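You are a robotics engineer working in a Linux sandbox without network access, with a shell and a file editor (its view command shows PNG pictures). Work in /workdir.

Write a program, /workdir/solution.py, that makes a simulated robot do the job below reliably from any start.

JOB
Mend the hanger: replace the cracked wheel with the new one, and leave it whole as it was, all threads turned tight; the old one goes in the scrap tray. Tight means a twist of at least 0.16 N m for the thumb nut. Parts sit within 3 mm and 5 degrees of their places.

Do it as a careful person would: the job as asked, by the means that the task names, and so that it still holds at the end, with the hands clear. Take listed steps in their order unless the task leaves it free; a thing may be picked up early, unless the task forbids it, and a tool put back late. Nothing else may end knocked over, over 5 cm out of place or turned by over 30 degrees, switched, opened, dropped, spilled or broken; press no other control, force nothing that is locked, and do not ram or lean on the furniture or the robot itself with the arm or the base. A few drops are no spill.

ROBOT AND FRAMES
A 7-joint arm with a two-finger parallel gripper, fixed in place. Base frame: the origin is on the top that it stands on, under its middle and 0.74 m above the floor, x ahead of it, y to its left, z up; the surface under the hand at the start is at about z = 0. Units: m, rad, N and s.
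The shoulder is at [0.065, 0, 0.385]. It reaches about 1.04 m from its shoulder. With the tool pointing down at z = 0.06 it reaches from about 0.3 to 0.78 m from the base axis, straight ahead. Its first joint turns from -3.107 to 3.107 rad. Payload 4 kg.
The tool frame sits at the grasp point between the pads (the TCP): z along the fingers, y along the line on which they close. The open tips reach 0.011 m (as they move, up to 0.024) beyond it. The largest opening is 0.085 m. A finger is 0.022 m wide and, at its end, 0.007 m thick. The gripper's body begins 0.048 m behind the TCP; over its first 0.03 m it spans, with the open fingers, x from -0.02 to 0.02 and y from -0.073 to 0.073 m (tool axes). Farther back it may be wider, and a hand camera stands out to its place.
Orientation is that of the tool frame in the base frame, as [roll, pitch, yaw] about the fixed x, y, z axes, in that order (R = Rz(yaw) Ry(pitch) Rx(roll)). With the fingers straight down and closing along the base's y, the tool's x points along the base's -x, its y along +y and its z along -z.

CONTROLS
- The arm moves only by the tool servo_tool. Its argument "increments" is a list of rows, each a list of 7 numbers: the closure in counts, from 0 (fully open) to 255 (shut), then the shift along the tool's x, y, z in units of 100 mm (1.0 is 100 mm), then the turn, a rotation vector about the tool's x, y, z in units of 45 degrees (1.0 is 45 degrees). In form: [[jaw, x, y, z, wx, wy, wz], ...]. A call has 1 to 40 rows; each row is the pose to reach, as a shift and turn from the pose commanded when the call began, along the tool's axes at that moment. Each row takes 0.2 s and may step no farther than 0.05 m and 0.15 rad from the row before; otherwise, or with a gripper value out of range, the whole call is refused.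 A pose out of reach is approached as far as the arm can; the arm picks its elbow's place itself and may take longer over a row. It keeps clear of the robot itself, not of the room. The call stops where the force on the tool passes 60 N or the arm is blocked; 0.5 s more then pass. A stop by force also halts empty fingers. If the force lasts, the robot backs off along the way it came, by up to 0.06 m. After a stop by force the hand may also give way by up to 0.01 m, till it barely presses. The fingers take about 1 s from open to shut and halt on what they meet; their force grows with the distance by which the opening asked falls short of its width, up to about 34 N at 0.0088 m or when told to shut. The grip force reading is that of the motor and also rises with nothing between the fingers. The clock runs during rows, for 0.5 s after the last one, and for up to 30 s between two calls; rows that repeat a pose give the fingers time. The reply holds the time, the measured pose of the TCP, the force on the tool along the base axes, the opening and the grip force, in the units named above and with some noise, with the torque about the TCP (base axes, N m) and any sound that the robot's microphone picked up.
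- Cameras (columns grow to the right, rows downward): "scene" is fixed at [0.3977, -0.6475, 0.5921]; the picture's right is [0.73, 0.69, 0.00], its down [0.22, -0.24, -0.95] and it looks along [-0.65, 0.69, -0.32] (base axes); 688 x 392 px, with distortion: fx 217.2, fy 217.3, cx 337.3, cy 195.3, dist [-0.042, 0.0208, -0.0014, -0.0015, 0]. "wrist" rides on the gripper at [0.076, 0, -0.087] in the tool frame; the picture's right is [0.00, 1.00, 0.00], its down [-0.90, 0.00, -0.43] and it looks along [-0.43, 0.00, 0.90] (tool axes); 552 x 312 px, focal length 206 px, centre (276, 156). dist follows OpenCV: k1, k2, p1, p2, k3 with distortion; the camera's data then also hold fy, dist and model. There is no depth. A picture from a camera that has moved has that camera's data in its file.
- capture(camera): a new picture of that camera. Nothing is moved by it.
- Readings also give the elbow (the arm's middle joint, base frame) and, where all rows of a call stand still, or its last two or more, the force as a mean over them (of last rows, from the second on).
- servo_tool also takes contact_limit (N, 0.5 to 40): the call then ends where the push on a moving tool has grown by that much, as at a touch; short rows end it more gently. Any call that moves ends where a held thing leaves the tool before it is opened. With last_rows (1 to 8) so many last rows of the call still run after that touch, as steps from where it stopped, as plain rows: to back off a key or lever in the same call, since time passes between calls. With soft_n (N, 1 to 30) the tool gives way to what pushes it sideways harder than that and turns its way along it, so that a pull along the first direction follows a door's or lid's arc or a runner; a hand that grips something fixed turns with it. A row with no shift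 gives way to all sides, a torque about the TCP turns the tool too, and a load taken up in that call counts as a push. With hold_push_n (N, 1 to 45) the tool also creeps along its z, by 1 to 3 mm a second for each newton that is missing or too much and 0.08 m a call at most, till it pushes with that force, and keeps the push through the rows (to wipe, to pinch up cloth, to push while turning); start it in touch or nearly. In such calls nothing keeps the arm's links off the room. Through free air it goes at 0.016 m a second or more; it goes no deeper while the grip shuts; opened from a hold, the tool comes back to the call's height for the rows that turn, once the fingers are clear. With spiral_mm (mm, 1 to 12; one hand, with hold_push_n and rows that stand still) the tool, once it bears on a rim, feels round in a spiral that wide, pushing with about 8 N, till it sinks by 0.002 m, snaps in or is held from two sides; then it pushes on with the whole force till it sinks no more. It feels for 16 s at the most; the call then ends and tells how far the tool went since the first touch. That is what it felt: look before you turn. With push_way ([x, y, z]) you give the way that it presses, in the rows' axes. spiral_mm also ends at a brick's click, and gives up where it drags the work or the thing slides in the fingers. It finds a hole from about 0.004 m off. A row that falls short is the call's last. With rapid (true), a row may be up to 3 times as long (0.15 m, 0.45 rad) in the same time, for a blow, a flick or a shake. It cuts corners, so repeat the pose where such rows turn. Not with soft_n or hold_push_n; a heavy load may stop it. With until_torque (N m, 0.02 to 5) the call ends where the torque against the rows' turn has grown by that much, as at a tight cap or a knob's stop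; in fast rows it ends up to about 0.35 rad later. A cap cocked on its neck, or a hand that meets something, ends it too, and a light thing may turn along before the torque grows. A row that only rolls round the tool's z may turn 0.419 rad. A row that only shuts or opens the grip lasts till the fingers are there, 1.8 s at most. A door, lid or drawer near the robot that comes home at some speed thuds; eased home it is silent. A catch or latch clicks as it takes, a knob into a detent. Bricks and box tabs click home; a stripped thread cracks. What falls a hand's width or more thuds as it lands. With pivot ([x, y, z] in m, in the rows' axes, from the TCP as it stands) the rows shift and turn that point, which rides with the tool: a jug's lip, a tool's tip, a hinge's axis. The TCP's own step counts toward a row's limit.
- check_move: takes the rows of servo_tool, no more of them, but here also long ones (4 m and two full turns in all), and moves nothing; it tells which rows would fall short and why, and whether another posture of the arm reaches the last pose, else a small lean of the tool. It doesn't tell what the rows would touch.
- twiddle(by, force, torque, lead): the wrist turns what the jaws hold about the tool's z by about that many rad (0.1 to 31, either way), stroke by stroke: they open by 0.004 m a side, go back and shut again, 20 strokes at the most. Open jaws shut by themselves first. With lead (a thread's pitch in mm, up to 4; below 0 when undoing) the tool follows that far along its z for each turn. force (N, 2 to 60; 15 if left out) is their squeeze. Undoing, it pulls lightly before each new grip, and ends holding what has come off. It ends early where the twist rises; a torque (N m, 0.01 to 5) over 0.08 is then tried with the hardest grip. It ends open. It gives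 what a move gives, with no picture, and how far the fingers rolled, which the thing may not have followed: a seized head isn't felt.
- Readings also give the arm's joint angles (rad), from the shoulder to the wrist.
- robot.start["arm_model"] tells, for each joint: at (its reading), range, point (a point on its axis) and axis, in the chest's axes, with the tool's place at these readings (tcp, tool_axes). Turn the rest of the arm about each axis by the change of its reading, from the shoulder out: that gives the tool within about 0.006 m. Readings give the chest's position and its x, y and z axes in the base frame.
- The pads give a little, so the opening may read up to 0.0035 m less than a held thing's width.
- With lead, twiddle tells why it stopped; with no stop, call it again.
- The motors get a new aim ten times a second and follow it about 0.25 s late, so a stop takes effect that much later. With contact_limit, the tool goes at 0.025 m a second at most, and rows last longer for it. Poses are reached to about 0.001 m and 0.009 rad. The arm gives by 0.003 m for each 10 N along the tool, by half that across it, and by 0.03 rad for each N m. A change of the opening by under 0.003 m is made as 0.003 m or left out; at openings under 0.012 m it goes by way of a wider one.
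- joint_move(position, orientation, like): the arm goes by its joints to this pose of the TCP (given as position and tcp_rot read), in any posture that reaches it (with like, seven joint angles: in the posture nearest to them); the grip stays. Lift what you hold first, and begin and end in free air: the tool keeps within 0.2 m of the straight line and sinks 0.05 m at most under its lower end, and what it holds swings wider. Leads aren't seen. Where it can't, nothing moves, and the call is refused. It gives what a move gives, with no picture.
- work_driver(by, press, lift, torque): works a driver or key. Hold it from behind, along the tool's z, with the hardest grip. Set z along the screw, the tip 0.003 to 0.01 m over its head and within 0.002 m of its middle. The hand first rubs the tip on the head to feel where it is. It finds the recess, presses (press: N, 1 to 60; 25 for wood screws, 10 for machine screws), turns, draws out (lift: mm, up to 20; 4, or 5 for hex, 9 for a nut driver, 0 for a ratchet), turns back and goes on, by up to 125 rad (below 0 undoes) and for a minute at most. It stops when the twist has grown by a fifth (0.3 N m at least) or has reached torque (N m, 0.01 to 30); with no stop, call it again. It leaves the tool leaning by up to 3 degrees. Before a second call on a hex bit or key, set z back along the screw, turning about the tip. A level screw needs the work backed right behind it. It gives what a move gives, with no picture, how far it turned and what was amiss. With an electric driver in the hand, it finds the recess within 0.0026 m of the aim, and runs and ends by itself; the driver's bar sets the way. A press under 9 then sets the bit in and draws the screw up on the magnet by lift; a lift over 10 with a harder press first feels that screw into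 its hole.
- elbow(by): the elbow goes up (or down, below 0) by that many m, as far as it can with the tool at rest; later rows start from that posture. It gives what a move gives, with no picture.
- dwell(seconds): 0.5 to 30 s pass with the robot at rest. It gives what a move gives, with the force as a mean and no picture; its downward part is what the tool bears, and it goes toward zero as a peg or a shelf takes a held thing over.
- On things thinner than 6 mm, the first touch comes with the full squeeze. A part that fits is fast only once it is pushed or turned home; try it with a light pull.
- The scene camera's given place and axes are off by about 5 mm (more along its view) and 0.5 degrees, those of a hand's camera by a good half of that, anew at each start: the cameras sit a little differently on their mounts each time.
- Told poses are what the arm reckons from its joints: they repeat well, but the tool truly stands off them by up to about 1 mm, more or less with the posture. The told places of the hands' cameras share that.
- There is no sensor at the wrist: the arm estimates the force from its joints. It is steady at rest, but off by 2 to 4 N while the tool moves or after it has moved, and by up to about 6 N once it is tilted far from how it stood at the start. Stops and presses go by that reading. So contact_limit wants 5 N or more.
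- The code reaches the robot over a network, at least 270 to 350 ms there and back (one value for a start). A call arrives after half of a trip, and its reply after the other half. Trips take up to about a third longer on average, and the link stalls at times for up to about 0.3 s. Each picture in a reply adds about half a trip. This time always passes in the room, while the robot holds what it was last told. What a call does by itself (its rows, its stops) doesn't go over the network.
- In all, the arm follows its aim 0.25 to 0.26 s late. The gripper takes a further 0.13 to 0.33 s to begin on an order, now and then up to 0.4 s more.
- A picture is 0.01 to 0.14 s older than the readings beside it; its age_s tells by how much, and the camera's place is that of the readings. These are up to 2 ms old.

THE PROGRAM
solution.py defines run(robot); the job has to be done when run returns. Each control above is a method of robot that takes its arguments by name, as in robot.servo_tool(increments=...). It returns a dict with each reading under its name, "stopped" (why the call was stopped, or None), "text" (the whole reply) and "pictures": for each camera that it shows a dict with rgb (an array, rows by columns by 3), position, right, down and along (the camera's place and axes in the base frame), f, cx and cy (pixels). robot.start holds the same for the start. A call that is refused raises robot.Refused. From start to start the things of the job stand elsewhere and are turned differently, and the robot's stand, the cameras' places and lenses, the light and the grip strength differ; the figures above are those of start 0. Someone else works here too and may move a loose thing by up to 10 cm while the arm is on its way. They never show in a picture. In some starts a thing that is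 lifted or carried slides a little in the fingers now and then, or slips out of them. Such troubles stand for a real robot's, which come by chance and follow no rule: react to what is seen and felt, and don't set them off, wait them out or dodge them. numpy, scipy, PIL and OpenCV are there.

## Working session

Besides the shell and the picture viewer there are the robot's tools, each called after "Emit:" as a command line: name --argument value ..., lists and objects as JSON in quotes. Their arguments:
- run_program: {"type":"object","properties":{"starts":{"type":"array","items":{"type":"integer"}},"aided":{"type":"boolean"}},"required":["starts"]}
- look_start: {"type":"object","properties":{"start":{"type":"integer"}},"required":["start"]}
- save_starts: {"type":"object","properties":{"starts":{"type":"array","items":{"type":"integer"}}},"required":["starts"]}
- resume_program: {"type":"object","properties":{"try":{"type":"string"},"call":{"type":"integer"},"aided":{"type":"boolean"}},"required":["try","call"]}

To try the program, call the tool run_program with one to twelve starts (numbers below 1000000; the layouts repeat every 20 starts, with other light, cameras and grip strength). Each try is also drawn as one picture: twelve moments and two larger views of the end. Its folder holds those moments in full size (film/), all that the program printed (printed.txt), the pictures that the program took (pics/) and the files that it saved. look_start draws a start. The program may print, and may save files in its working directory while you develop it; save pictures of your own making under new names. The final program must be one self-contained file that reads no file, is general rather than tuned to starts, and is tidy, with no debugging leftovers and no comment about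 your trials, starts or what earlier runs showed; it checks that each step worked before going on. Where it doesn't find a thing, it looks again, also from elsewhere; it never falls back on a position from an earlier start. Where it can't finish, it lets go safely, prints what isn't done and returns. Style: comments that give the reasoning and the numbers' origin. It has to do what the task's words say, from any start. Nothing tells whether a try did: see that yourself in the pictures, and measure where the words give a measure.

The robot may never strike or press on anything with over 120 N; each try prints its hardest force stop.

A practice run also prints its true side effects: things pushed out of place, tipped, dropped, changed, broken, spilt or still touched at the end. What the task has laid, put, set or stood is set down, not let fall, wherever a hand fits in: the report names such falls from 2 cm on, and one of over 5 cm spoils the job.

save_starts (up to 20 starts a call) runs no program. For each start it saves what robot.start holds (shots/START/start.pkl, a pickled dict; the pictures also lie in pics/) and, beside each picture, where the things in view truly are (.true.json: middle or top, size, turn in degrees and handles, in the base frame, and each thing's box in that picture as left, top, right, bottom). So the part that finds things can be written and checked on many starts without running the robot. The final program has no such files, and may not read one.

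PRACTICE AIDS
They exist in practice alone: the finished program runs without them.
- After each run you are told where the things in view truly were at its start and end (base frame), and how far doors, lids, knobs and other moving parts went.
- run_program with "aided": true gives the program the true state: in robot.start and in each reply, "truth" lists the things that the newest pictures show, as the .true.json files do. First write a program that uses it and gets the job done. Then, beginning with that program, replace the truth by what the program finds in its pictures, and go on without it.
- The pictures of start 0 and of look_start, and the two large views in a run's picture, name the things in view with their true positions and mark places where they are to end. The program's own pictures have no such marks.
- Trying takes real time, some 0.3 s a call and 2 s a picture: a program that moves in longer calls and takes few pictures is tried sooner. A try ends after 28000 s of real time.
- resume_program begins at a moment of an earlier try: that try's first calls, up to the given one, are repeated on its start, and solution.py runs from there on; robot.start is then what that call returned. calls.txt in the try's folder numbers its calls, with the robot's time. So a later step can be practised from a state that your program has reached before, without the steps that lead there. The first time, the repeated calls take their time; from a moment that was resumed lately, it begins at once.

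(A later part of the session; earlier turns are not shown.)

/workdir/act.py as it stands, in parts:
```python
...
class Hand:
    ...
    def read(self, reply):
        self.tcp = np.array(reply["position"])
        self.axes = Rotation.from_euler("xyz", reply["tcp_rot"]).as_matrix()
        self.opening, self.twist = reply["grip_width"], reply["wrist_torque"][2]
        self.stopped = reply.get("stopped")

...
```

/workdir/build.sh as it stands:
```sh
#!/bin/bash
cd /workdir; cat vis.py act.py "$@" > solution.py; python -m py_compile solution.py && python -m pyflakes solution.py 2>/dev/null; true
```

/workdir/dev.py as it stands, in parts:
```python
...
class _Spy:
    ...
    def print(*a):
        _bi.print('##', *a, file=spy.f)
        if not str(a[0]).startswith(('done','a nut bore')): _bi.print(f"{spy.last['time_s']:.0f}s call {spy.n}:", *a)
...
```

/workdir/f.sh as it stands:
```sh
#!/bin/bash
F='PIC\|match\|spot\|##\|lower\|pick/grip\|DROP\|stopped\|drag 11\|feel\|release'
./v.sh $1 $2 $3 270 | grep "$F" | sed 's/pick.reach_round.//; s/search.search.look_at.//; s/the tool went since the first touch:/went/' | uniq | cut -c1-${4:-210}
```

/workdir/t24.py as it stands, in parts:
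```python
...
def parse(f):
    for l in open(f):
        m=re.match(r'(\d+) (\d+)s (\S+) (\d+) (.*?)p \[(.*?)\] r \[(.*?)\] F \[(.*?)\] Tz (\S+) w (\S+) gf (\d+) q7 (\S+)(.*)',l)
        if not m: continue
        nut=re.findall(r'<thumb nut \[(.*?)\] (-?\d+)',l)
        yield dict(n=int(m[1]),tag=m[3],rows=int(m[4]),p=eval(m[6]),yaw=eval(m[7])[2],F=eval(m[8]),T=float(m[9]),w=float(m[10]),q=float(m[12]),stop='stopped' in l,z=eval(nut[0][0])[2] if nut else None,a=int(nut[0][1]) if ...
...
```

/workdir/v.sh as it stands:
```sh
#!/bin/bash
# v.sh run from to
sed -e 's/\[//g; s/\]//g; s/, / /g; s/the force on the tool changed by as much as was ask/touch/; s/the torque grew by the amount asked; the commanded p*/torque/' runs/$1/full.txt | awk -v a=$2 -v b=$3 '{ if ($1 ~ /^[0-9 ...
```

```bash
cd /workdir; cat > t25.py <<'E'
from t24 import *
for f in sorted(glob.glob(sys.argv[1]+'/full.txt')):
    tot=0; prev=None; seq=[]; tw=re.findall(r'bore a twist of (\S+)',open(f).read())
    for r in parse(f):
        if 'screw_on' not in r['tag'] or 'slide_on' in r['tag']: tot=0; prev=r; continue
        if r['a'] is not None and prev['a'] is not None:
            d=(prev['a']-r['a'])%360; d=d-360 if d>300 else d; tot+=d
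        if 'tighten' in r['tag']:
            if not seq: t0=tot
            seq.append(r)
        elif seq:
            print(f[14:17],f'z{prev["z"]} turns {t0/360:.2f}->{(tot-d)/360:.2f}','n',len(seq),'T',seq[-2]['T'],seq[-1]['T'],'w',' '.join(str(round(x['w']*10)-270) for x in seq[1:-1]),'END' if 'unwind' in r['tag'] else 'on'); seq=[]
        prev=r
    print('   ',tw)
E
python t25.py 'runs/024_*'; ./f.sh 024_start346 160 212 230
```

```text
346 z76 turns 4.43->4.62 n 23 T 0.18 0.18 w 19 19 19 19 19 19 19 19 19 19 19 19 19 19 19 19 19 19 19 19 19 on
346 z74 turns 6.00->6.00 n 8 T 0.68 0.05 w 15 11 7 3 3 11 END
346 z74 turns 6.01->6.01 n 5 T 0.67 0.13 w 3 7 11 END
    ['0.63', '0.54']
347 z75 turns 4.90->5.09 n 23 T 0.04 0.0 w 3 3 3 3 3 3 3 3 3 3 3 3 3 3 3 3 3 3 3 3 3 on
347 z74 turns 6.00->6.01 n 6 T 0.48 0.1 w 15 15 19 23 END
347 z74 turns 6.00->6.00 n 5 T 0.64 0.18 w 11 15 19 END
    ['0.38', '0.46']
352 z74 turns 6.00->6.00 n 5 T 0.52 0.01 w 9 14 18 END
352 z74 turns 6.00->6.00 n 5 T 0.67 0.19 w 9 14 18 END
    ['0.51', '0.48']
353 z74 turns 5.98->6.00 n 16 T 0.64 -0.05 w 17 17 17 20 20 20 20 17 17 14 7 1 1 11 END
353 z74 turns 6.00->6.00 n 6 T 0.35 0.0 w 11 14 17 20 END
    ['0.69', '0.35']
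354 z74 turns 6.00->6.01 n 5 T 0.62 0.16 w 2 2 9 END
354 z74 turns 6.01->6.01 n 9 T 0.61 0.16 w 19 16 9 5 2 5 16 END
    ['0.46', '0.45']
356 z74 turns 6.00->6.00 n 6 T 0.46 0.04 w 15 15 19 23 END
356 z74 turns 6.01->6.01 n 5 T 0.55 -0.05 w 11 15 19 END
    ['0.42', '0.60']
357 z74 turns 5.97->6.00 n 16 T 0.98 0.14 w 21 21 21 21 21 21 21 18 18 15 5 2 2 12 END
357 z74 turns 6.00->6.00 n 6 T 0.72 0.2 w 12 15 18 21 END
    ['0.84', '0.52']
360 z74 turns 5.37->5.56 n 23 T -0.06 -0.06 w 22 22 22 22 22 22 22 22 22 22 22 22 22 22 22 22 22 22 22 22 22 on
360 z74 turns 6.00->6.00 n 11 T 0.76 0.0 w 22 22 18 14 10 6 2 6 14 END
360 z75 turns 4.60->4.79 n 23 T 0.01 0.01 w 22 22 22 22 22 22 22 22 22 22 22 22 22 22 22 22 22 22 22 22 22 on
360 z74 turns 5.67->5.87 n 23 T 0.06 0.04 w 2 2 2 2 2 2 2 2 2 2 2 2 2 2 2 2 2 2 2 2 2 on
360 z74 turns 5.94->6.00 n 13 T 0.63 -0.09 w 10 6 6 2 2 2 2 2 2 6 10 END
    ['0.76', '0.72']
361 z74 turns 6.00->6.00 n 5 T 0.57 0.18 w 11 14 18 END
361 z74 turns 6.00->6.01 n 6 T 0.65 0.27 w 14 14 18 22 END
    ['0.39', '0.38']
362 z74 turns 6.00->6.00 n 5 T 0.48 0.03 w 10 14 18 END
362 z74 turns 6.00->6.00 n 5 T 0.5 -0.04 w 10 14 18 END
    ['0.45', '0.54']
363 z78 turns 2.55->2.71 n 23 T 0.05 -0.03 w 15 15 15 15 15 15 15 15 3 3 3 3 3 3 3 3 3 3 3 3 3 on
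363 z78 turns 2.93->3.12 n 23 T -0.17 -0.23 w 18 18 18 18 18 18 18 18 18 18 18 18 18 18 18 18 18 18 18 18 18 on
363 z74 turns 6.00->6.00 n 5 T 0.21 -0.17 w 9 15 18 END
363 z74 turns 6.00->6.00 n 5 T 0.25 -0.05 w 9 15 18 on
363 z74 turns 6.00->6.00 n 5 T 0.35 -0.15 w 9 15 18 END
    ['0.38', '0.50']
364 z75 turns 5.13->5.33 n 23 T 0.05 0.04 w 3 3 3 3 3 3 3 3 3 3 3 3 3 3 3 3 3 3 3 3 3 on
364 z74 turns 6.00->6.00 n 5 T 0.73 0.04 w 11 14 19 END
364 z74 turns 6.00->6.00 n 6 T 0.47 0.07 w 14 14 19 22 END
    ['0.69', '0.40']
162 PIC 15 look
   match (0.92 568 -45 12 -3)
   spot spacer True 568.3 -45.3 12.0 -2.5
164 439s lower 22 cont=10 p 568.3 -45.8 25.5 r 0.003 0.0 F -0.3 -0.9 -0.5 Tz 0.13 w 36.7 gf 0 <el spacer 567 -46 6 0 t0>
165 441s pick/grip 1 p 568.4 -45.8 25.9 r 0.003 0.0 F -0.4 -0.8 -0.4 Tz 0.12 w 21.5 gf 34 <el spacer 567 -46 6 0 t0>
166 PIC 16 pick/look
   match (0.8 568 -45 12 -3)
   spot spacer True 567.7 -45.3 12.0 -2.5
169 452s mount/slide_on/lower 23 cont=8 p 557.0 190.3 93.0 r 0.004 0.0 F -1.9 -1.0 -1.2 Tz 0.14 w 21.5 gf 34 stopped in row 15: touch <el spacer 556 190 71 0 t1>
170 461s mount/slide_on/feel 4 hold=8 spir=3 p 555.0 190.2 76.3 r -0.028 -0.01 F -2.6 -0.3 6.6 Tz 0.02 w 21.5 gf 34 went -0.0018 -0.0004 0.0001 stopped in row 4: it sank and bears again or is held from two sides;  <el spacer 555 1
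171 478s mount/slide_on/feel 4 hold=8 spir=3 p 554.8 190.3 76.0 r -0.03 -0.035 F 0.5 -0.1 6.7 Tz 0.13 w 21.5 gf 33 went -0.0004 0.0001 -0.0002 <el spacer 554 189 54 -2 t0>
172 495s mount/slide_on/feel 4 hold=8 spir=3 p 556.7 191.1 76.1 r -0.002 -0.012 F -0.4 -0.0 5.8 Tz -0.04 w 21.5 gf 34 went 0.0018 0.0007 -0.0001 <el spacer 556 190 54 -1 t0>
173 503s mount/slide_on/feel 4 hold=8 spir=6 p 555.8 189.6 76.2 r -0.016 -0.024 F -2.3 -1.6 7.9 Tz 0.19 w 21.5 gf 33 went -0.0009 -0.0013 0.0002 stopped in row 4: it sank and bears again or is held from two sides;  <el spacer 555 
## the spacer doesn't go all the way down; trying again
176 PIC 17 put_aside/park/look_at/look
178 516s put_aside/park/set_down/lower 26 cont=10 p 568.6 -45.4 28.1 r 0.003 -0.002 F -1.3 0.1 -0.1 Tz 0.21 w 21.5 gf 34 stopped in row 26: touch <el spacer 567 -46 6 0 t0>
179 518s put_aside/park/set_down/release/grip 1 p 568.6 -45.5 28.0 r 0.003 -0.002 F -0.9 -0.2 -0.7 Tz 0.21 w 36.3 gf 0 <el spacer 567 -46 6 0 t0>
183 PIC 18 look
   match (0.92 568 -45 12 -3)
   spot spacer True 568.1 -45.2 12.0 -2.5
185 528s lower 21 cont=10 p 568.2 -45.1 25.9 r -0.003 -0.002 F -0.9 -0.2 -0.5 Tz 0.04 w 36.3 gf 0 <el spacer 567 -46 6 0 t0>
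186 530s pick/grip 1 p 568.3 -45.1 26.3 r -0.003 -0.002 F -0.5 -0.1 -0.4 Tz 0.03 w 21.5 gf 34 <el spacer 567 -46 6 0 t0>
187 PIC 19 pick/look
   match (0.8 568 -45 12 -3)
   spot spacer True 568.4 -44.6 12.0 -2.5
190 544s mount/slide_on/lower 23 cont=8 p 555.7 190.8 74.2 r -0.005 -0.002 F 0.5 0.6 -0.9 Tz 0.22 w 21.5 gf 34 stopped in row 23: touch <el spacer 555 190 54 0 t0>
191 546s mount/release/grip 1 p 555.7 190.9 74.2 r -0.005 -0.002 F 0.6 0.5 -1.1 Tz 0.21 w 36.3 gf 0 <el spacer 555 190 54 0 t0>
## done: fit the spacer
195 PIC 20 look
   match (0.87 429 -45 21 1)
   spot cover plate True 429.3 -45.0 21.0 -3.8
197 558s lower 20 cont=10 p 429.4 -44.7 31.5 r 0.0 0.0 F 2.7 -1.2 -1.2 Tz 0.05 w 55.8 gf 0 <ver plate 428 -45 19 0 t0>
198 559s pick/grip 1 p 429.1 -44.6 31.5 r 0.0 -0.005 F 2.6 -1.6 -0.7 Tz 0.05 w 35.9 gf 34 <ver plate 428 -45 19 0 t0>
199 PIC 21 pick/look
   match (0.9 429 -44 21 -4)
   spot cover plate True 429.2 -44.3 21.0 -8.2
200 564s pick/rise/move 4 cont=25 p 429.8 -44.9 125.1 r 0.0 -0.007 F 1.0 -1.0 -4.0 Tz 0.12 w 1.6 gf 1 stopped in row 4: the held thing left the tool; the commanded pose is 
## the cover plate slipped out of the fingers; trying again
205 PIC 22 look <ver plate 428 -47 19 -1 t0>
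207 PIC 23 look <ver plate 428 -47 19 -1 t0>
   match (0.84 429 -47 20 -35) (0.42 540 -51 25 -35)
   spot cover plate True 428.8 -47.0 20.1 -27.2
210 PIC 24 look
   match (0.89 429 -47 20 -27)
   spot cover plate True 428.9 -47.1 20.1 -27.7
212 590s lower 22 cont=10 p 429.1 -47.3 30.5 r 0.002 -0.025 F 1.5 -1.8 -1.5 Tz -0.02 w 55.4 gf 0 <ver plate 428 -47 19 -1 t0>
```

```bash
cd /workdir && cp vis.py vis_v4.py && cp act.py act_v4.py && ./build.sh dev.py drop.py
```

```text
(no output)
```

Emit:
run_program --starts '[326,333,335,336,339,340,341,365,366,367,368,369]' --aided true

```text
start 326: the program ran to its end; ended at 832 s after 308 calls; force stops 0; side effects: none; picture: runs/025_start326/film.png
truly, at the start (base frame, m): wheel middle [0.445, 0.19, 0.039], turned 0.0 degrees; wheel middle [0.612, 0.046, 0.009], turned 126.0 degrees; hanger cover plate middle [0.5, 0.19, 0.063], turned 0.0 degrees; thumb nut middle [0.445, 0.19, 0.074], turned 0.0 degrees; thumb nut middle [0.555, 0.19, 0.074], turned 0.0 degrees; cracked wheel middle [0.555, 0.19, 0.039], turned 0.0 degrees; scrap top [0.808, 0.236, 0.004], turned 137.0 degrees; plate rest middle [0.24, 0.3, 0.01], turned 0.0 degrees; leaflet middle [0.544, 0.472, 0.133], turned 5.0 degrees
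truly, at the end (base frame, m): wheel middle [0.445, 0.19, 0.039], turned 0.0 degrees; wheel middle [0.555, 0.19, 0.039], turned 127.0 degrees; hanger cover plate middle [0.5, 0.19, 0.063], turned 0.0 degrees; thumb nut middle [0.445, 0.19, 0.074], turned -90.0 degrees; thumb nut middle [0.555, 0.19, 0.074], turned -97.0 degrees; cracked wheel middle [0.808, 0.237, 0.013], turned -3.0 degrees; scrap top [0.808, 0.236, 0.004], turned 137.0 degrees; plate rest middle [0.24, 0.3, 0.01], turned 0.0 degrees; leaflet middle [0.544, 0.472, 0.133], turned 5.0 degrees; scrap tray middle [0.808, 0.236, 0.018], turned 137.0 degrees
291s call 106: the nut slipped out of the fingers; trying again
342s call 132: the cover plate slipped out of the fingers; trying again
left: [] 832s 306 calls

start 333: the program ran to its end; ended at 1357 s after 582 calls; force stops 0; side effects: none; picture: runs/025_start333/film.png
truly, at the start (base frame, m): wheel middle [0.445, 0.24, 0.039], turned 0.0 degrees; wheel middle [0.716, 0.11, 0.009], turned 174.0 degrees; hanger cover plate middle [0.5, 0.24, 0.063], turned 0.0 degrees; thumb nut middle [0.445, 0.24, 0.074], turned 0.0 degrees; thumb nut middle [0.555, 0.24, 0.074], turned 0.0 degrees; cracked wheel middle [0.555, 0.24, 0.039], turned 0.0 degrees; scrap top [0.845, 0.312, 0.004], turned -29.0 degrees; plate rest middle [0.24, 0.35, 0.01], turned 0.0 degrees; leaflet middle [0.482, 0.544, 0.133], turned 1.0 degrees
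truly, at the end (base frame, m): wheel middle [0.445, 0.24, 0.039], turned 0.0 degrees; wheel middle [0.555, 0.24, 0.039], turned 174.0 degrees; hanger cover plate middle [0.501, 0.24, 0.063], turned 0.0 degrees; thumb nut middle [0.445, 0.24, 0.074], turned 151.0 degrees; thumb nut middle [0.555, 0.24, 0.074], turned -90.0 degrees; cracked wheel middle [0.844, 0.313, 0.013], turned 0.0 degrees; scrap top [0.845, 0.312, 0.004], turned -29.0 degrees; plate rest middle [0.24, 0.35, 0.01], turned 0.0 degrees; leaflet middle [0.482, 0.544, 0.133], turned 1.0 degrees
153s call 56: the nut slipped out of the fingers; trying again
182s call 72: the nut didn't lie flat; trying again
186s call 73: the nut slipped out of the fingers; trying again
212s call 88: the nut didn't lie flat; trying again
217s call 91: the nut slipped out of the fingers; trying again
244s call 106: the nut didn't lie flat; trying again
280s call 125: the nut didn't lie flat; trying again
326s call 146: the nut didn't lie flat; trying again
541s call 229: the cover plate slipped out of the fingers; trying again
575s call 245: the cover plate slipped out of the fingers; trying again
672s call 289: the cracked wheel slipped out of the fingers; trying again
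766s call 335: the spacer slipped out of the fingers; trying again
1021s call 437: the nut slipped out of the fingers; trying again
1053s call 456: the nut didn't lie flat; trying again
1089s call 475: the nut didn't lie flat; trying again
1136s call 496: the nut didn't lie flat; trying again
1189s call 518: the nut slipped out of the fingers; trying again
left: [] 1357s 573 calls

start 335: the program ran to its end; ended at 1449 s after 604 calls; force stops 0; side effects: none; picture: runs/025_start335/film.png
truly, at the start (base frame, m): wheel middle [0.445, 0.19, 0.039], turned 0.0 degrees; wheel middle [0.675, 0.221, 0.009], turned 163.0 degrees; hanger cover plate middle [0.5, 0.19, 0.063], turned 0.0 degrees; thumb nut middle [0.445, 0.19, 0.074], turned 0.0 degrees; thumb nut middle [0.555, 0.19, 0.074], turned 0.0 degrees; cracked wheel middle [0.555, 0.19, 0.039], turned 0.0 degrees; scrap top [0.843, 0.285, 0.004], turned 25.0 degrees; plate rest middle [0.24, 0.3, 0.01], turned 0.0 degrees; leaflet middle [0.51, 0.498, 0.133], turned 6.0 degrees
truly, at the end (base frame, m): wheel middle [0.445, 0.19, 0.039], turned 0.0 degrees; wheel middle [0.555, 0.19, 0.039], turned 162.0 degrees; hanger cover plate middle [0.501, 0.19, 0.063], turned 0.0 degrees; thumb nut middle [0.445, 0.19, 0.074], turned -1.0 degrees; thumb nut middle [0.555, 0.19, 0.074], turned 4.0 degrees; cracked wheel middle [0.843, 0.283, 0.013], turned 177.0 degrees; scrap top [0.843, 0.286, 0.004], turned 25.0 degrees; plate rest middle [0.24, 0.3, 0.01], turned 0.0 degrees; leaflet middle [0.51, 0.498, 0.133], turned 6.0 degrees
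157s call 58: the nut slipped out of the fingers; trying again
184s call 73: the nut didn't lie flat; trying again
223s call 92: the nut didn't lie flat; trying again
272s call 113: the nut didn't lie flat; trying again
320s call 134: the nut didn't lie flat; trying again
497s call 200: the nut slipped out of the fingers; trying again
523s call 215: the nut slipped out of the fingers; trying again
551s call 230: the nut didn't lie flat; trying again
589s call 249: the nut didn't lie flat; trying again
636s call 270: the nut didn't lie flat; trying again
688s call 292: the nut slipped out of the fingers; trying again
744s call 319: the cover plate slipped out of the fingers; trying again
785s call 337: something keeps the fingers from the cover plate; trying again
819s call 353: the cover plate slipped out of the fingers; trying again
887s call 384: the spacer slipped out of the fingers; trying again
912s call 399: the spacer slipped out of the fingers; trying again
972s call 426: the cracked wheel slipped out of the fingers; trying again
1038s call 459: the new wheel slipped out of the fingers; trying again
left: [] 1449s 594 calls

start 336: the program ran to its end; ended at 1273 s after 476 calls; force stops 0; side effects: none; picture: runs/025_start336/film.png
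truly, at the start (base frame, m): wheel middle [0.345, 0.19, 0.039], turned 0.0 degrees; wheel middle [0.468, 0.067, 0.009], turned 83.0 degrees; hanger cover plate middle [0.4, 0.19, 0.063], turned 0.0 degrees; thumb nut middle [0.345, 0.19, 0.074], turned 0.0 degrees; thumb nut middle [0.455, 0.19, 0.074], turned 0.0 degrees; cracked wheel middle [0.455, 0.19, 0.039], turned 0.0 degrees; scrap top [0.638, 0.198, 0.004], turned -8.0 degrees; leaflet middle [0.494, 0.466, 0.133], turned -8.0 degrees; scrap tray middle [0.638, 0.198, 0.018], turned -8.0 degrees; plate rest middle [0.14, 0.3, 0.01], turned 0.0 degrees
truly, at the end (base frame, m): wheel middle [0.345, 0.19, 0.039], turned 0.0 degrees; wheel middle [0.455, 0.19, 0.039], turned 82.0 degrees; hanger cover plate middle [0.4, 0.19, 0.063], turned 0.0 degrees; thumb nut middle [0.345, 0.19, 0.074], turned -128.0 degrees; thumb nut middle [0.455, 0.19, 0.074], turned -70.0 degrees; cracked wheel middle [0.639, 0.196, 0.013], turned -177.0 degrees; scrap top [0.639, 0.197, 0.004], turned -8.0 degrees; plate rest middle [0.14, 0.3, 0.01], turned 0.0 degrees; leaflet middle [0.494, 0.466, 0.133], turned -8.0 degrees; scrap tray middle [0.639, 0.197, 0.018], turned -8.0 degrees
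315s call 115: the cover plate slipped out of the fingers; trying again
378s call 135: the cover plate slipped out of the fingers; trying again
417s call 151: the cover plate slipped out of the fingers; trying again
525s call 191: the spacer slipped out of the fingers; trying again
586s call 218: the cracked wheel slipped out of the fingers; trying again
618s call 235: the cracked wheel didn't lie flat; trying again
664s call 256: the cracked wheel didn't lie flat; trying again
669s call 257: the cracked wheel slipped out of the fingers; trying again
703s call 274: the cracked wheel didn't lie flat; trying again
709s call 277: the cracked wheel slipped out of the fingers; trying again
795s call 319: the new wheel slipped out of the fingers; trying again
871s call 337: the new wheel doesn't go all the way down; trying again
left: [] 1272s 468 calls

start 339: the program ran to its end; ended at 1085 s after 412 calls; force stops 0; side effects: none; picture: runs/025_start339/film.png
truly, at the start (base frame, m): wheel middle [0.445, 0.19, 0.039], turned 0.0 degrees; wheel middle [0.806, 0.131, 0.009], turned 49.0 degrees; hanger cover plate middle [0.5, 0.19, 0.063], turned 0.0 degrees; thumb nut middle [0.445, 0.19, 0.074], turned 0.0 degrees; thumb nut middle [0.555, 0.19, 0.074], turned 0.0 degrees; cracked wheel middle [0.555, 0.19, 0.039], turned 0.0 degrees; scrap top [0.75, 0.271, 0.004], turned -3.0 degrees; plate rest middle [0.24, 0.3, 0.01], turned 0.0 degrees; leaflet middle [0.484, 0.504, 0.133], turned -2.0 degrees
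truly, at the end (base frame, m): wheel middle [0.445, 0.19, 0.039], turned 0.0 degrees; wheel middle [0.555, 0.189, 0.039], turned 16.0 degrees; hanger cover plate middle [0.499, 0.19, 0.063], turned 0.0 degrees; thumb nut middle [0.445, 0.19, 0.074], turned -145.0 degrees; thumb nut middle [0.555, 0.19, 0.074], turned -106.0 degrees; cracked wheel middle [0.752, 0.271, 0.013], turned 115.0 degrees; scrap top [0.751, 0.271, 0.004], turned -3.0 degrees; plate rest middle [0.24, 0.3, 0.01], turned 0.0 degrees; leaflet middle [0.484, 0.504, 0.133], turned -2.0 degrees; scrap tray middle [0.751, 0.271, 0.018], turned -3.0 degrees
316s call 114: the cover plate slipped out of the fingers; trying again
350s call 130: the cover plate slipped out of the fingers; trying again
393s call 148: something keeps the fingers from the cover plate; trying again
438s call 167: something keeps the fingers from the cover plate; trying again
537s call 209: the cracked wheel slipped out of the fingers; trying again
608s call 243: the new wheel slipped out of the fingers; trying again
701s call 284: the cover plate slipped out of the fingers; trying again
744s call 302: something keeps the fingers from the cover plate; trying again
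left: [] 1084s 407 calls

start 340: the program ran to its end; ended at 986 s after 483 calls; force stops 0; side effects: none; picture: runs/025_start340/film.png
truly, at the start (base frame, m): wheel middle [0.245, 0.24, 0.039], turned 0.0 degrees; wheel middle [0.494, 0.278, 0.009], turned -136.0 degrees; hanger cover plate middle [0.3, 0.24, 0.063], turned 0.0 degrees; thumb nut middle [0.245, 0.24, 0.074], turned 0.0 degrees; thumb nut middle [0.355, 0.24, 0.074], turned 0.0 degrees; cracked wheel middle [0.355, 0.24, 0.039], turned 0.0 degrees; scrap top [0.641, 0.258, 0.004], turned -15.0 degrees; plate rest middle [0.04, 0.35, 0.01], turned 0.0 degrees; leaflet middle [0.407, 0.537, 0.133], turned 2.0 degrees
truly, at the end (base frame, m): steel spacer middle [0.245, 0.239, 0.054], turned 19.0 degrees; wheel middle [0.245, 0.24, 0.039], turned 23.0 degrees; steel spacer middle [0.355, 0.24, 0.024], turned 0.0 degrees; steel spacer middle [0.556, 0.105, 0.006], turned -1.0 degrees; wheel middle [0.274, 0.267, 0.046], turned 172.0 degrees; hanger cover plate middle [0.544, 0.014, 0.003], turned 180.0 degrees; thumb nut middle [0.366, 0.105, 0.008], turned -157.0 degrees; thumb nut middle [0.488, 0.091, 0.008], turned 74.0 degrees; cracked wheel middle [0.642, 0.259, 0.013], turned -1.0 degrees; scrap top [0.641, 0.258, 0.004], turned -15.0 degrees
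277s call 106: the nut slipped out of the fingers; trying again
304s call 121: the nut didn't lie flat; trying again
340s call 140: the nut didn't lie flat; trying again
345s call 143: the nut slipped out of the fingers; trying again
373s call 158: the nut didn't lie flat; trying again
410s call 177: the nut didn't lie flat; trying again
457s call 198: the nut didn't lie flat; trying again
536s call 231: the cover plate slipped out of the fingers; trying again
579s call 249: something keeps the fingers from the cover plate; trying again
714s call 309: the new wheel slipped out of the fingers; trying again
745s call 325: the new wheel slipped out of the fingers; trying again
778s call 341: the new wheel slipped out of the fingers; trying again
853s call 390: the fingers missed the new wheel; trying again
912s call 428: the fingers missed the new wheel; trying again
982s call 476: Stopped: the new wheel is nowhere to be seen. Not done: fit the new wheel; fit the spacer; fit the cover plate; screw on and tighten the nuts.
left: ['fit the new wheel', 'fit the spacer', 'fit the cover plate', 'screw on and tighten the nuts'] 986s 478 calls

start 341: the program ran to its end; ended at 1287 s after 507 calls; force stops 0; side effects: none; picture: runs/025_start341/film.png
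truly, at the start (base frame, m): wheel middle [0.445, 0.24, 0.039], turned 0.0 degrees; wheel middle [0.694, 0.136, 0.009], turned -18.0 degrees; hanger cover plate middle [0.5, 0.24, 0.063], turned 0.0 degrees; thumb nut middle [0.445, 0.24, 0.074], turned 0.0 degrees; thumb nut middle [0.555, 0.24, 0.074], turned 0.0 degrees; cracked wheel middle [0.555, 0.24, 0.039], turned 0.0 degrees; scrap top [0.815, 0.323, 0.004], turned -11.0 degrees
truly, at the end (base frame, m): wheel middle [0.445, 0.24, 0.039], turned 0.0 degrees; wheel middle [0.555, 0.24, 0.039], turned -16.0 degrees; hanger cover plate middle [0.5, 0.241, 0.063], turned 0.0 degrees; thumb nut middle [0.445, 0.24, 0.074], turned -129.0 degrees; thumb nut middle [0.555, 0.24, 0.074], turned 0.0 degrees; cracked wheel middle [0.814, 0.322, 0.013], turned 8.0 degrees; scrap top [0.815, 0.323, 0.004], turned -11.0 degrees; leaflet middle [0.429, 0.532, 0.133], turned 4.0 degrees; plate rest middle [0.24, 0.35, 0.01], turned 0.0 degrees; scrap tray middle [0.815, 0.323, 0.018], turned -11.0 degrees
166s call 56: the nut slipped out of the fingers; trying again
192s call 71: the nut slipped out of the fingers; trying again
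220s call 86: the nut didn't lie flat; trying again
259s call 105: the nut didn't lie flat; trying again
310s call 126: the nut didn't lie flat; trying again
360s call 147: the nut didn't lie flat; trying again
416s call 171: the nut slipped out of the fingers; trying again
614s call 246: the cover plate slipped out of the fingers; trying again
656s call 264: something keeps the fingers from the cover plate; trying again
699s call 283: something keeps the fingers from the cover plate; trying again
796s call 326: the cracked wheel slipped out of the fingers; trying again
1100s call 435: the fingers missed the nut; trying again
left: [] 1287s 502 calls

start 365: the program ran to its end; ended at 1232 s after 494 calls; force stops 0; side effects: none; picture: runs/025_start365/film.png
truly, at the start (base frame, m): wheel middle [0.395, 0.14, 0.039], turned 0.0 degrees; wheel middle [0.604, 0.132, 0.009], turned -23.0 degrees; hanger cover plate middle [0.45, 0.14, 0.063], turned 0.0 degrees; thumb nut middle [0.395, 0.14, 0.074], turned 0.0 degrees; thumb nut middle [0.505, 0.14, 0.074], turned 0.0 degrees; cracked wheel middle [0.505, 0.14, 0.039], turned 0.0 degrees; scrap top [0.761, 0.173, 0.004], turned 39.0 degrees
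truly, at the end (base frame, m): wheel middle [0.395, 0.14, 0.039], turned 0.0 degrees; wheel middle [0.505, 0.14, 0.039], turned -23.0 degrees; hanger cover plate middle [0.45, 0.14, 0.063], turned 0.0 degrees; thumb nut middle [0.395, 0.14, 0.074], turned 87.0 degrees; thumb nut middle [0.505, 0.14, 0.074], turned 162.0 degrees; cracked wheel middle [0.762, 0.173, 0.013], turned 25.0 degrees; scrap top [0.761, 0.173, 0.004], turned 39.0 degrees; plate rest middle [0.19, 0.25, 0.01], turned 0.0 degrees; leaflet middle [0.465, 0.456, 0.133], turned -5.0 degrees; scrap tray middle [0.761, 0.173, 0.018], turned 39.0 degrees
297s call 104: the nut slipped out of the fingers; trying again
355s call 131: the cover plate slipped out of the fingers; trying again
392s call 147: the cover plate slipped out of the fingers; trying again
462s call 178: the spacer slipped out of the fingers; trying again
488s call 191: the spacer slipped out of the fingers; trying again
547s call 218: the cracked wheel slipped out of the fingers; trying again
688s call 282: the nut isn't where it was; trying again
715s call 297: the nut slipped out of the fingers; trying again
892s call 354: the nut slipped out of the fingers; trying again
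920s call 369: the nut didn't lie flat; trying again
959s call 388: the nut didn't lie flat; trying again
1006s call 409: the nut didn't lie flat; trying again
1056s call 430: the nut didn't lie flat; trying again
left: [] 1232s 486 calls

start 366: the program ran to its end; ended at 944 s after 362 calls; force stops 0; side effects: none; picture: runs/025_start366/film.png
truly, at the start (base frame, m): wheel middle [0.445, 0.19, 0.039], turned 0.0 degrees; wheel middle [0.612, 0.046, 0.009], turned 126.0 degrees; hanger cover plate middle [0.5, 0.19, 0.063], turned 0.0 degrees; thumb nut middle [0.445, 0.19, 0.074], turned 0.0 degrees; thumb nut middle [0.555, 0.19, 0.074], turned 0.0 degrees; cracked wheel middle [0.555, 0.19, 0.039], turned 0.0 degrees; scrap top [0.808, 0.236, 0.004], turned 137.0 degrees; plate rest middle [0.24, 0.3, 0.01], turned 0.0 degrees; leaflet middle [0.544, 0.472, 0.133], turned 5.0 degrees
truly, at the end (base frame, m): wheel middle [0.445, 0.19, 0.039], turned 0.0 degrees; wheel middle [0.555, 0.189, 0.039], turned 126.0 degrees; hanger cover plate middle [0.5, 0.189, 0.063], turned 0.0 degrees; thumb nut middle [0.445, 0.19, 0.074], turned 0.0 degrees; thumb nut middle [0.555, 0.19, 0.074], turned -97.0 degrees; cracked wheel middle [0.792, 0.272, 0.027], turned 40.0 degrees; scrap top [0.807, 0.236, 0.004], turned 137.0 degrees; plate rest middle [0.24, 0.3, 0.01], turned 0.0 degrees; leaflet middle [0.544, 0.472, 0.133], turned 5.0 degrees; scrap tray middle [0.807, 0.236, 0.018], turned 137.0 degrees
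339s call 127: the spacer slipped out of the fingers; trying again
398s call 156: the cracked wheel slipped out of the fingers; trying again
433s call 174: the new wheel slipped out of the fingers; trying again
527s call 215: the cover plate slipped out of the fingers; trying again
589s call 243: the nut slipped out of the fingers; trying again
610s call 256: the fingers missed the nut; trying again
left: [] 944s 357 calls

start 367: the program ran to its end; ended at 1480 s after 593 calls; force stops 0; side effects: none; picture: runs/025_start367/film.png
truly, at the start (base frame, m): wheel middle [0.395, 0.14, 0.039], turned 0.0 degrees; wheel middle [0.635, 0.181, 0.009], turned -122.0 degrees; hanger cover plate middle [0.45, 0.14, 0.063], turned 0.0 degrees; thumb nut middle [0.395, 0.14, 0.074], turned 0.0 degrees; thumb nut middle [0.505, 0.14, 0.074], turned 0.0 degrees; cracked wheel middle [0.505, 0.14, 0.039], turned 0.0 degrees; scrap top [0.767, 0.159, 0.004], turned -8.0 degrees; scrap tray middle [0.767, 0.159, 0.018], turned -8.0 degrees
truly, at the end (base frame, m): wheel middle [0.395, 0.14, 0.039], turned 0.0 degrees; wheel middle [0.505, 0.14, 0.039], turned -122.0 degrees; hanger cover plate middle [0.449, 0.14, 0.063], turned 1.0 degrees; thumb nut middle [0.395, 0.14, 0.074], turned -139.0 degrees; thumb nut middle [0.505, 0.14, 0.074], turned -146.0 degrees; cracked wheel middle [0.767, 0.159, 0.013], turned 0.0 degrees; scrap top [0.767, 0.159, 0.004], turned -8.0 degrees; plate rest middle [0.19, 0.25, 0.01], turned 0.0 degrees; leaflet middle [0.502, 0.435, 0.133], turned 3.0 degrees; scrap tray middle [0.767, 0.159, 0.018], turned -8.0 degrees
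327s call 114: the cover plate slipped out of the fingers; trying again
369s call 132: something keeps the fingers from the cover plate; trying again
414s call 151: something keeps the fingers from the cover plate; trying again
509s call 193: the cracked wheel slipped out of the fingers; trying again
638s call 249: the cover plate slipped out of the fingers; trying again
680s call 267: something keeps the fingers from the cover plate; trying again
766s call 297: the nut slipped out of the fingers; trying again
938s call 356: the nut slipped out of the fingers; trying again
969s call 372: the nut slipped out of the fingers; trying again
1003s call 391: the nut didn't lie flat; trying again
1042s call 410: the nut didn't lie flat; trying again
1088s call 431: the nut didn't lie flat; trying again
1136s call 452: the nut didn't lie flat; trying again
1143s call 455: the nut slipped out of the fingers; trying again
1172s call 470: the nut didn't lie flat; trying again
1213s call 489: the nut didn't lie flat; trying again
1261s call 510: the nut didn't lie flat; trying again
1309s call 531: the nut didn't lie flat; trying again
left: [] 1480s 586 calls

start 368: the program ran to its end; ended at 772 s after 286 calls; force stops 0; side effects: none; picture: runs/025_start368/film.png
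truly, at the start (base frame, m): wheel middle [0.295, 0.24, 0.039], turned 0.0 degrees; wheel middle [0.541, 0.161, 0.009], turned -53.0 degrees; hanger cover plate middle [0.35, 0.24, 0.063], turned 0.0 degrees; thumb nut middle [0.295, 0.24, 0.074], turned 0.0 degrees; thumb nut middle [0.405, 0.24, 0.074], turned 0.0 degrees; cracked wheel middle [0.405, 0.24, 0.039], turned 0.0 degrees; scrap top [0.598, 0.315, 0.004], turned 177.0 degrees; leaflet middle [0.345, 0.559, 0.133], turned 4.0 degrees; plate rest middle [0.09, 0.35, 0.01], turned 0.0 degrees
truly, at the end (base frame, m): wheel middle [0.295, 0.24, 0.039], turned 0.0 degrees; wheel middle [0.405, 0.24, 0.039], turned -54.0 degrees; hanger cover plate middle [0.35, 0.241, 0.063], turned 0.0 degrees; thumb nut middle [0.295, 0.24, 0.074], turned -162.0 degrees; thumb nut middle [0.405, 0.24, 0.074], turned 36.0 degrees; cracked wheel middle [0.599, 0.316, 0.013], turned 0.0 degrees; scrap top [0.598, 0.315, 0.004], turned 177.0 degrees; plate rest middle [0.09, 0.35, 0.01], turned 0.0 degrees; leaflet middle [0.345, 0.559, 0.133], turned 4.0 degrees; scrap tray middle [0.598, 0.315, 0.018], turned 177.0 degrees
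478s call 193: the nut slipped out of the fingers; trying again
left: [] 772s 285 calls

start 369: the program ran to its end; ended at 793 s after 300 calls; force stops 0; side effects: none; picture: runs/025_start369/film.png
truly, at the start (base frame, m): wheel middle [0.345, 0.14, 0.039], turned 0.0 degrees; wheel middle [0.591, 0.025, 0.009], turned -179.0 degrees; hanger cover plate middle [0.4, 0.14, 0.063], turned 0.0 degrees; thumb nut middle [0.345, 0.14, 0.074], turned 0.0 degrees; thumb nut middle [0.455, 0.14, 0.074], turned 0.0 degrees; cracked wheel middle [0.455, 0.14, 0.039], turned 0.0 degrees; scrap top [0.643, 0.213, 0.004], turned -85.0 degrees; leaflet middle [0.443, 0.444, 0.133], turned -8.0 degrees; scrap tray middle [0.643, 0.213, 0.018], turned -85.0 degrees
truly, at the end (base frame, m): wheel middle [0.345, 0.14, 0.039], turned 0.0 degrees; wheel middle [0.455, 0.14, 0.039], turned -179.0 degrees; hanger cover plate middle [0.401, 0.14, 0.063], turned 0.0 degrees; thumb nut middle [0.345, 0.14, 0.074], turned -90.0 degrees; thumb nut middle [0.455, 0.14, 0.074], turned -99.0 degrees; cracked wheel middle [0.647, 0.213, 0.013], turned 0.0 degrees; scrap top [0.643, 0.213, 0.004], turned -85.0 degrees; plate rest middle [0.14, 0.25, 0.01], turned 0.0 degrees; leaflet middle [0.443, 0.444, 0.133], turned -8.0 degrees; scrap tray middle [0.643, 0.213, 0.018], turned -85.0 degrees
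329s call 129: the spacer slipped out of the fingers; trying again
359s call 145: the spacer slipped out of the fingers; trying again
left: [] 793s 298 calls
```

View /workdir/runs/025_start366/film.png

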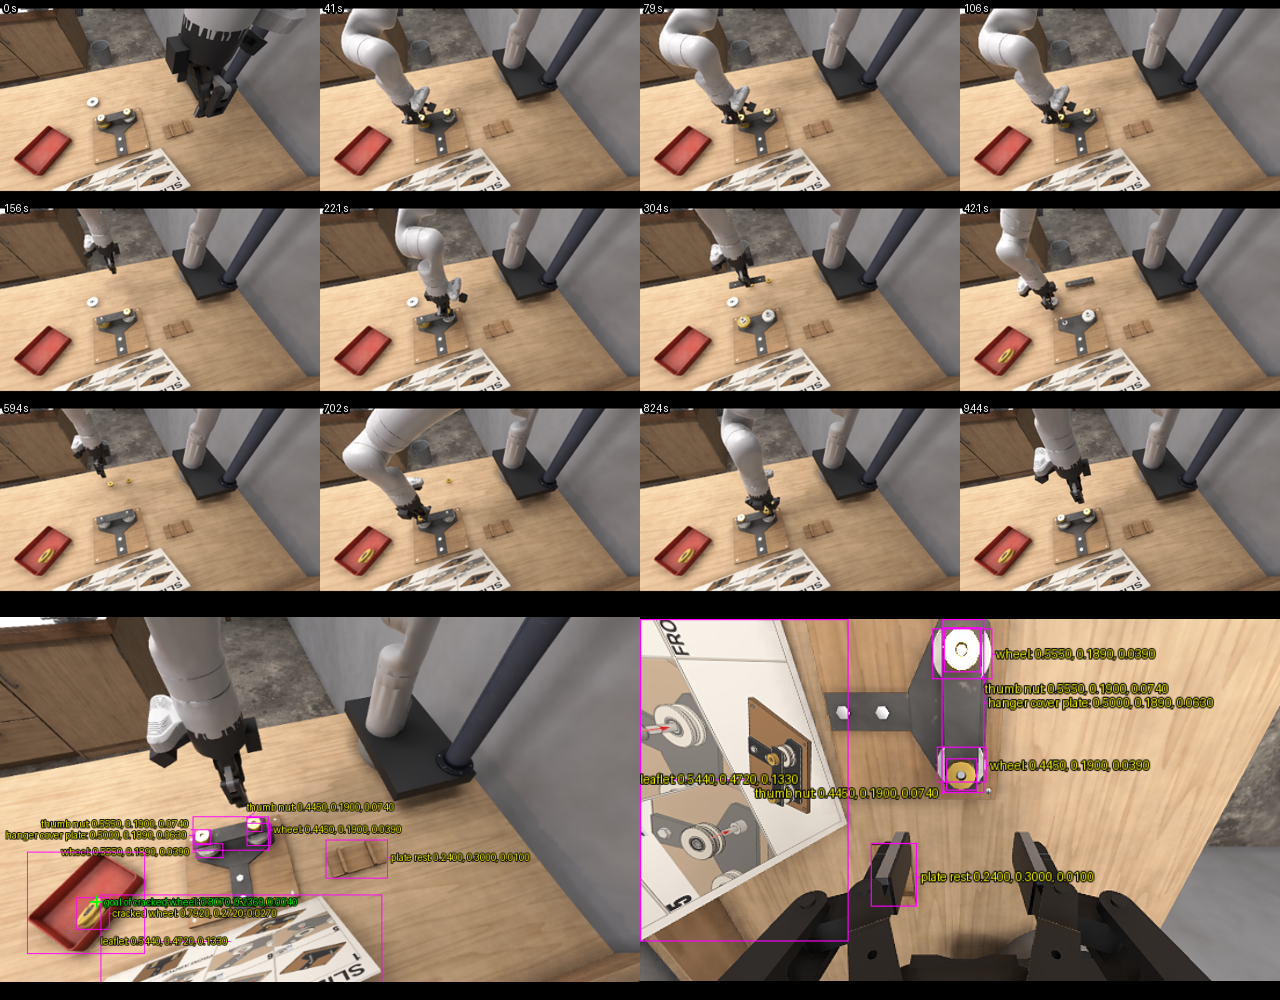

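```bash
cd /workdir; ./f.sh 025_start340 296 430 200 | grep -v "match\|spot" | cut -c1-190 | head -60; python t25.py 'runs/025_*' | grep END | awk '{print $1,$2,$4}' | tr '\n' ';'
```

```text
297 692s scrap/set_down/lower 26 cont=10 p 640.7 259.2 24.3 r 0.0 -0.004 F -1.9 -0.9 6.7 Tz 0.04 w 55.2 gf 43 <ked wheel 642 259 13 -1 t0> <crap tray 641 258 17 -15 t0>
298 694s scrap/set_down/release/grip 1 p 640.5 259.2 24.4 r 0.002 -0.004 F -0.3 -0.4 0.4 Tz 0.02 w 75.2 gf 0 <ked wheel 642 259 13 -1 t0> <crap tray 641 258 18 -15 t0>
301 PIC 50 scrap/look_at/look
## done: put the cracked wheel in the tray
304 PIC 51 look
306 707s lower 22 cont=10 p 497.9 279.9 21.1 r 0.004 -0.004 F -0.5 -0.9 -1.2 Tz 0.0 w 75.2 gf 0 <wheel 497 280 9 -132 t0>
307 710s pick/grip 1 p 497.8 280.1 21.5 r 0.002 -0.004 F -0.8 -0.9 -0.8 Tz -0.02 w 54.0 gf 42 <wheel 497 280 9 -132 t0>
308 PIC 52 pick/look
   DROP new wheel 498. 280.  22.
## the new wheel slipped out of the fingers; trying again
314 PIC 53 look <wheel 245 240 39 0 t0> <wheel 501 281 9 -135 t0> <ked wheel 642 259 13 -1 t0>
316 PIC 54 look <wheel 245 240 39 0 t0> <wheel 501 281 9 -135 t0> <ked wheel 642 259 13 -1 t0>
319 PIC 55 look
321 734s lower 22 cont=10 p 502.4 281.3 21.9 r 0.004 -0.004 F 2.3 0.4 0.6 Tz -0.03 w 75.2 gf 0 <wheel 501 281 9 -135 t0>
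322 736s pick/grip 1 p 502.1 281.4 22.1 r 0.004 -0.004 F 2.2 0.3 0.7 Tz -0.01 w 53.2 gf 42 <wheel 501 281 9 -135 t0>
323 PIC 56 pick/look
   DROP new wheel 429. 261. 125.
## the new wheel slipped out of the fingers; trying again
330 PIC 57 look <wheel 245 240 39 0 t0> <wheel 456 251 9 -42 t180> <ked wheel 642 259 13 -1 t0>
332 PIC 58 look <wheel 245 240 39 0 t0> <wheel 456 251 9 -42 t180> <ked wheel 642 259 13 -1 t0>
335 PIC 59 look
337 766s lower 22 cont=10 p 457.0 252.7 22.2 r 0.002 -0.002 F 0.2 -0.1 0.0 Tz -0.04 w 74.4 gf 0 <wheel 456 251 9 -42 t180>
338 768s pick/grip 1 p 456.9 252.6 22.5 r 0.002 -0.002 F 0.2 -0.2 0.2 Tz -0.01 w 54.0 gf 42 <wheel 456 252 9 -42 t180>
339 PIC 60 pick/look
   DROP new wheel 390. 244. 125.
## the new wheel slipped out of the fingers; trying again
346 PIC 61 look <wheel 245 240 39 23 t0> <wheel 274 267 46 172 t55> <ked wheel 642 259 13 -1 t0>
348 PIC 62 look <wheel 245 240 39 23 t0> <wheel 274 267 46 172 t55> <ked wheel 642 259 13 -1 t0>
350 PIC 63 look <wheel 245 240 39 23 t0> <wheel 274 267 46 172 t55> <ked wheel 642 259 13 -1 t0>
352 PIC 64 look <wheel 245 240 39 23 t0> <wheel 274 267 46 172 t55> <ked wheel 642 259 13 -1 t0>
354 PIC 65 look <wheel 245 240 39 23 t0> <wheel 274 267 46 172 t55> <ked wheel 642 259 13 -1 t0>
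356 PIC 66 look <wheel 245 240 39 23 t0> <wheel 274 267 46 172 t55> <ked wheel 642 259 13 -1 t0>
358 PIC 67 look <wheel 245 240 39 23 t0> <wheel 274 267 46 172 t55> <ked wheel 642 259 13 -1 t0>
360 PIC 68 look <wheel 245 240 39 23 t0> <wheel 274 267 46 172 t55> <ked wheel 642 259 13 -1 t0>
362 PIC 69 look <wheel 245 240 39 23 t0> <wheel 274 267 46 172 t55> <ked wheel 642 259 13 -1 t0>
364 PIC 70 look <wheel 245 240 39 23 t0> <wheel 274 267 46 172 t55> <ked wheel 642 259 13 -1 t0>
366 PIC 71 look <wheel 245 240 39 23 t0> <wheel 274 267 46 172 t55> <ked wheel 642 259 13 -1 t0>
368 PIC 72 look <wheel 245 240 39 23 t0> <wheel 274 267 46 172 t55> <ked wheel 642 259 13 -1 t0>
370 PIC 73 look <wheel 245 240 39 23 t0> <wheel 274 267 46 172 t55> <ked wheel 642 259 13 -1 t0>
372 PIC 74 look <wheel 245 240 39 23 t0> <wheel 274 267 46 172 t55> <ked wheel 642 259 13 -1 t0>
374 PIC 75 look <wheel 245 240 39 23 t0> <wheel 274 267 46 172 t55> <ked wheel 642 259 13 -1 t0>
376 PIC 76 look <wheel 245 240 39 23 t0> <wheel 274 267 46 172 t55> <ked wheel 642 259 13 -1 t0>
378 PIC 77 look <wheel 245 240 39 23 t0> <wheel 274 267 46 172 t55> <ked wheel 642 259 13 -1 t0>
380 PIC 78 look <wheel 245 240 39 23 t0> <wheel 274 267 46 172 t55> <ked wheel 642 259 13 -1 t0>
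382 PIC 79 look <wheel 245 240 39 23 t0> <wheel 274 267 46 172 t55> <ked wheel 642 259 13 -1 t0>
384 PIC 80 look <wheel 245 240 39 23 t0> <wheel 274 267 46 172 t55> <ked wheel 642 259 13 -1 t0>
387 PIC 81 look
389 851s lower 22 cont=10 p 383.3 -169.4 21.7 r 0.002 -0.005 F -1.8 0.9 -1.4 Tz 0.0 w 74.8 gf 0
390 853s pick/grip 1 p 383.0 -168.9 21.9 r 0.0 -0.002 F -1.3 0.8 0.1 Tz -0.02 w 0.0 gf 33
## the fingers missed the new wheel; trying again
396 PIC 82 look <wheel 245 240 39 23 t0> <wheel 274 267 46 172 t55> <ked wheel 642 259 13 -1 t0>
398 PIC 83 look <wheel 245 240 39 23 t0> <wheel 274 267 46 172 t55> <ked wheel 642 259 13 -1 t0>
400 PIC 84 look <wheel 245 240 39 23 t0> <wheel 274 267 46 172 t55> <ked wheel 642 259 13 -1 t0>
402 PIC 85 look <wheel 245 240 39 23 t0> <wheel 274 267 46 172 t55> <ked wheel 642 259 13 -1 t0>
404 PIC 86 look <wheel 245 240 39 23 t0> <wheel 274 267 46 172 t55> <ked wheel 642 259 13 -1 t0>
406 PIC 87 look <wheel 245 240 39 23 t0> <wheel 274 267 46 172 t55> <ked wheel 642 259 13 -1 t0>
408 PIC 88 look <wheel 245 240 39 23 t0> <wheel 274 267 46 172 t55> <ked wheel 642 259 13 -1 t0>
410 PIC 89 look <wheel 245 240 39 23 t0> <wheel 274 267 46 172 t55> <ked wheel 642 259 13 -1 t0>
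412 PIC 90 look <wheel 245 240 39 23 t0> <wheel 274 267 46 172 t55> <ked wheel 642 259 13 -1 t0>
414 PIC 91 look <wheel 245 240 39 23 t0> <wheel 274 267 46 172 t55> <ked wheel 642 259 13 -1 t0>
326 z74 5.94->6.01;326 z74 6.00->6.00;333 z74 6.00->6.00;333 z74 6.00->6.00;335 z74 6.01->6.01;335 z74 6.00->6.00;336 z74 5.97->6.00;336 z74 6.00->6.00;339 z74 6.00->6.01;339 z74 6.01->6.01;341 z74 6.00->6.00;341 z74 6.00->6.00;365 z74 6.01->6.01;365 z74 6.00->6.00;366 z74 6.01->6.01;366 z74 6.00->6.00;367 z74 6.00->6.00;367 z74 6.00->6.00;368 z74 6.10->6.10;368 z74 6.00->6.01;369 z74 6.01->6.01;369 z74 6.00->6.00;
```

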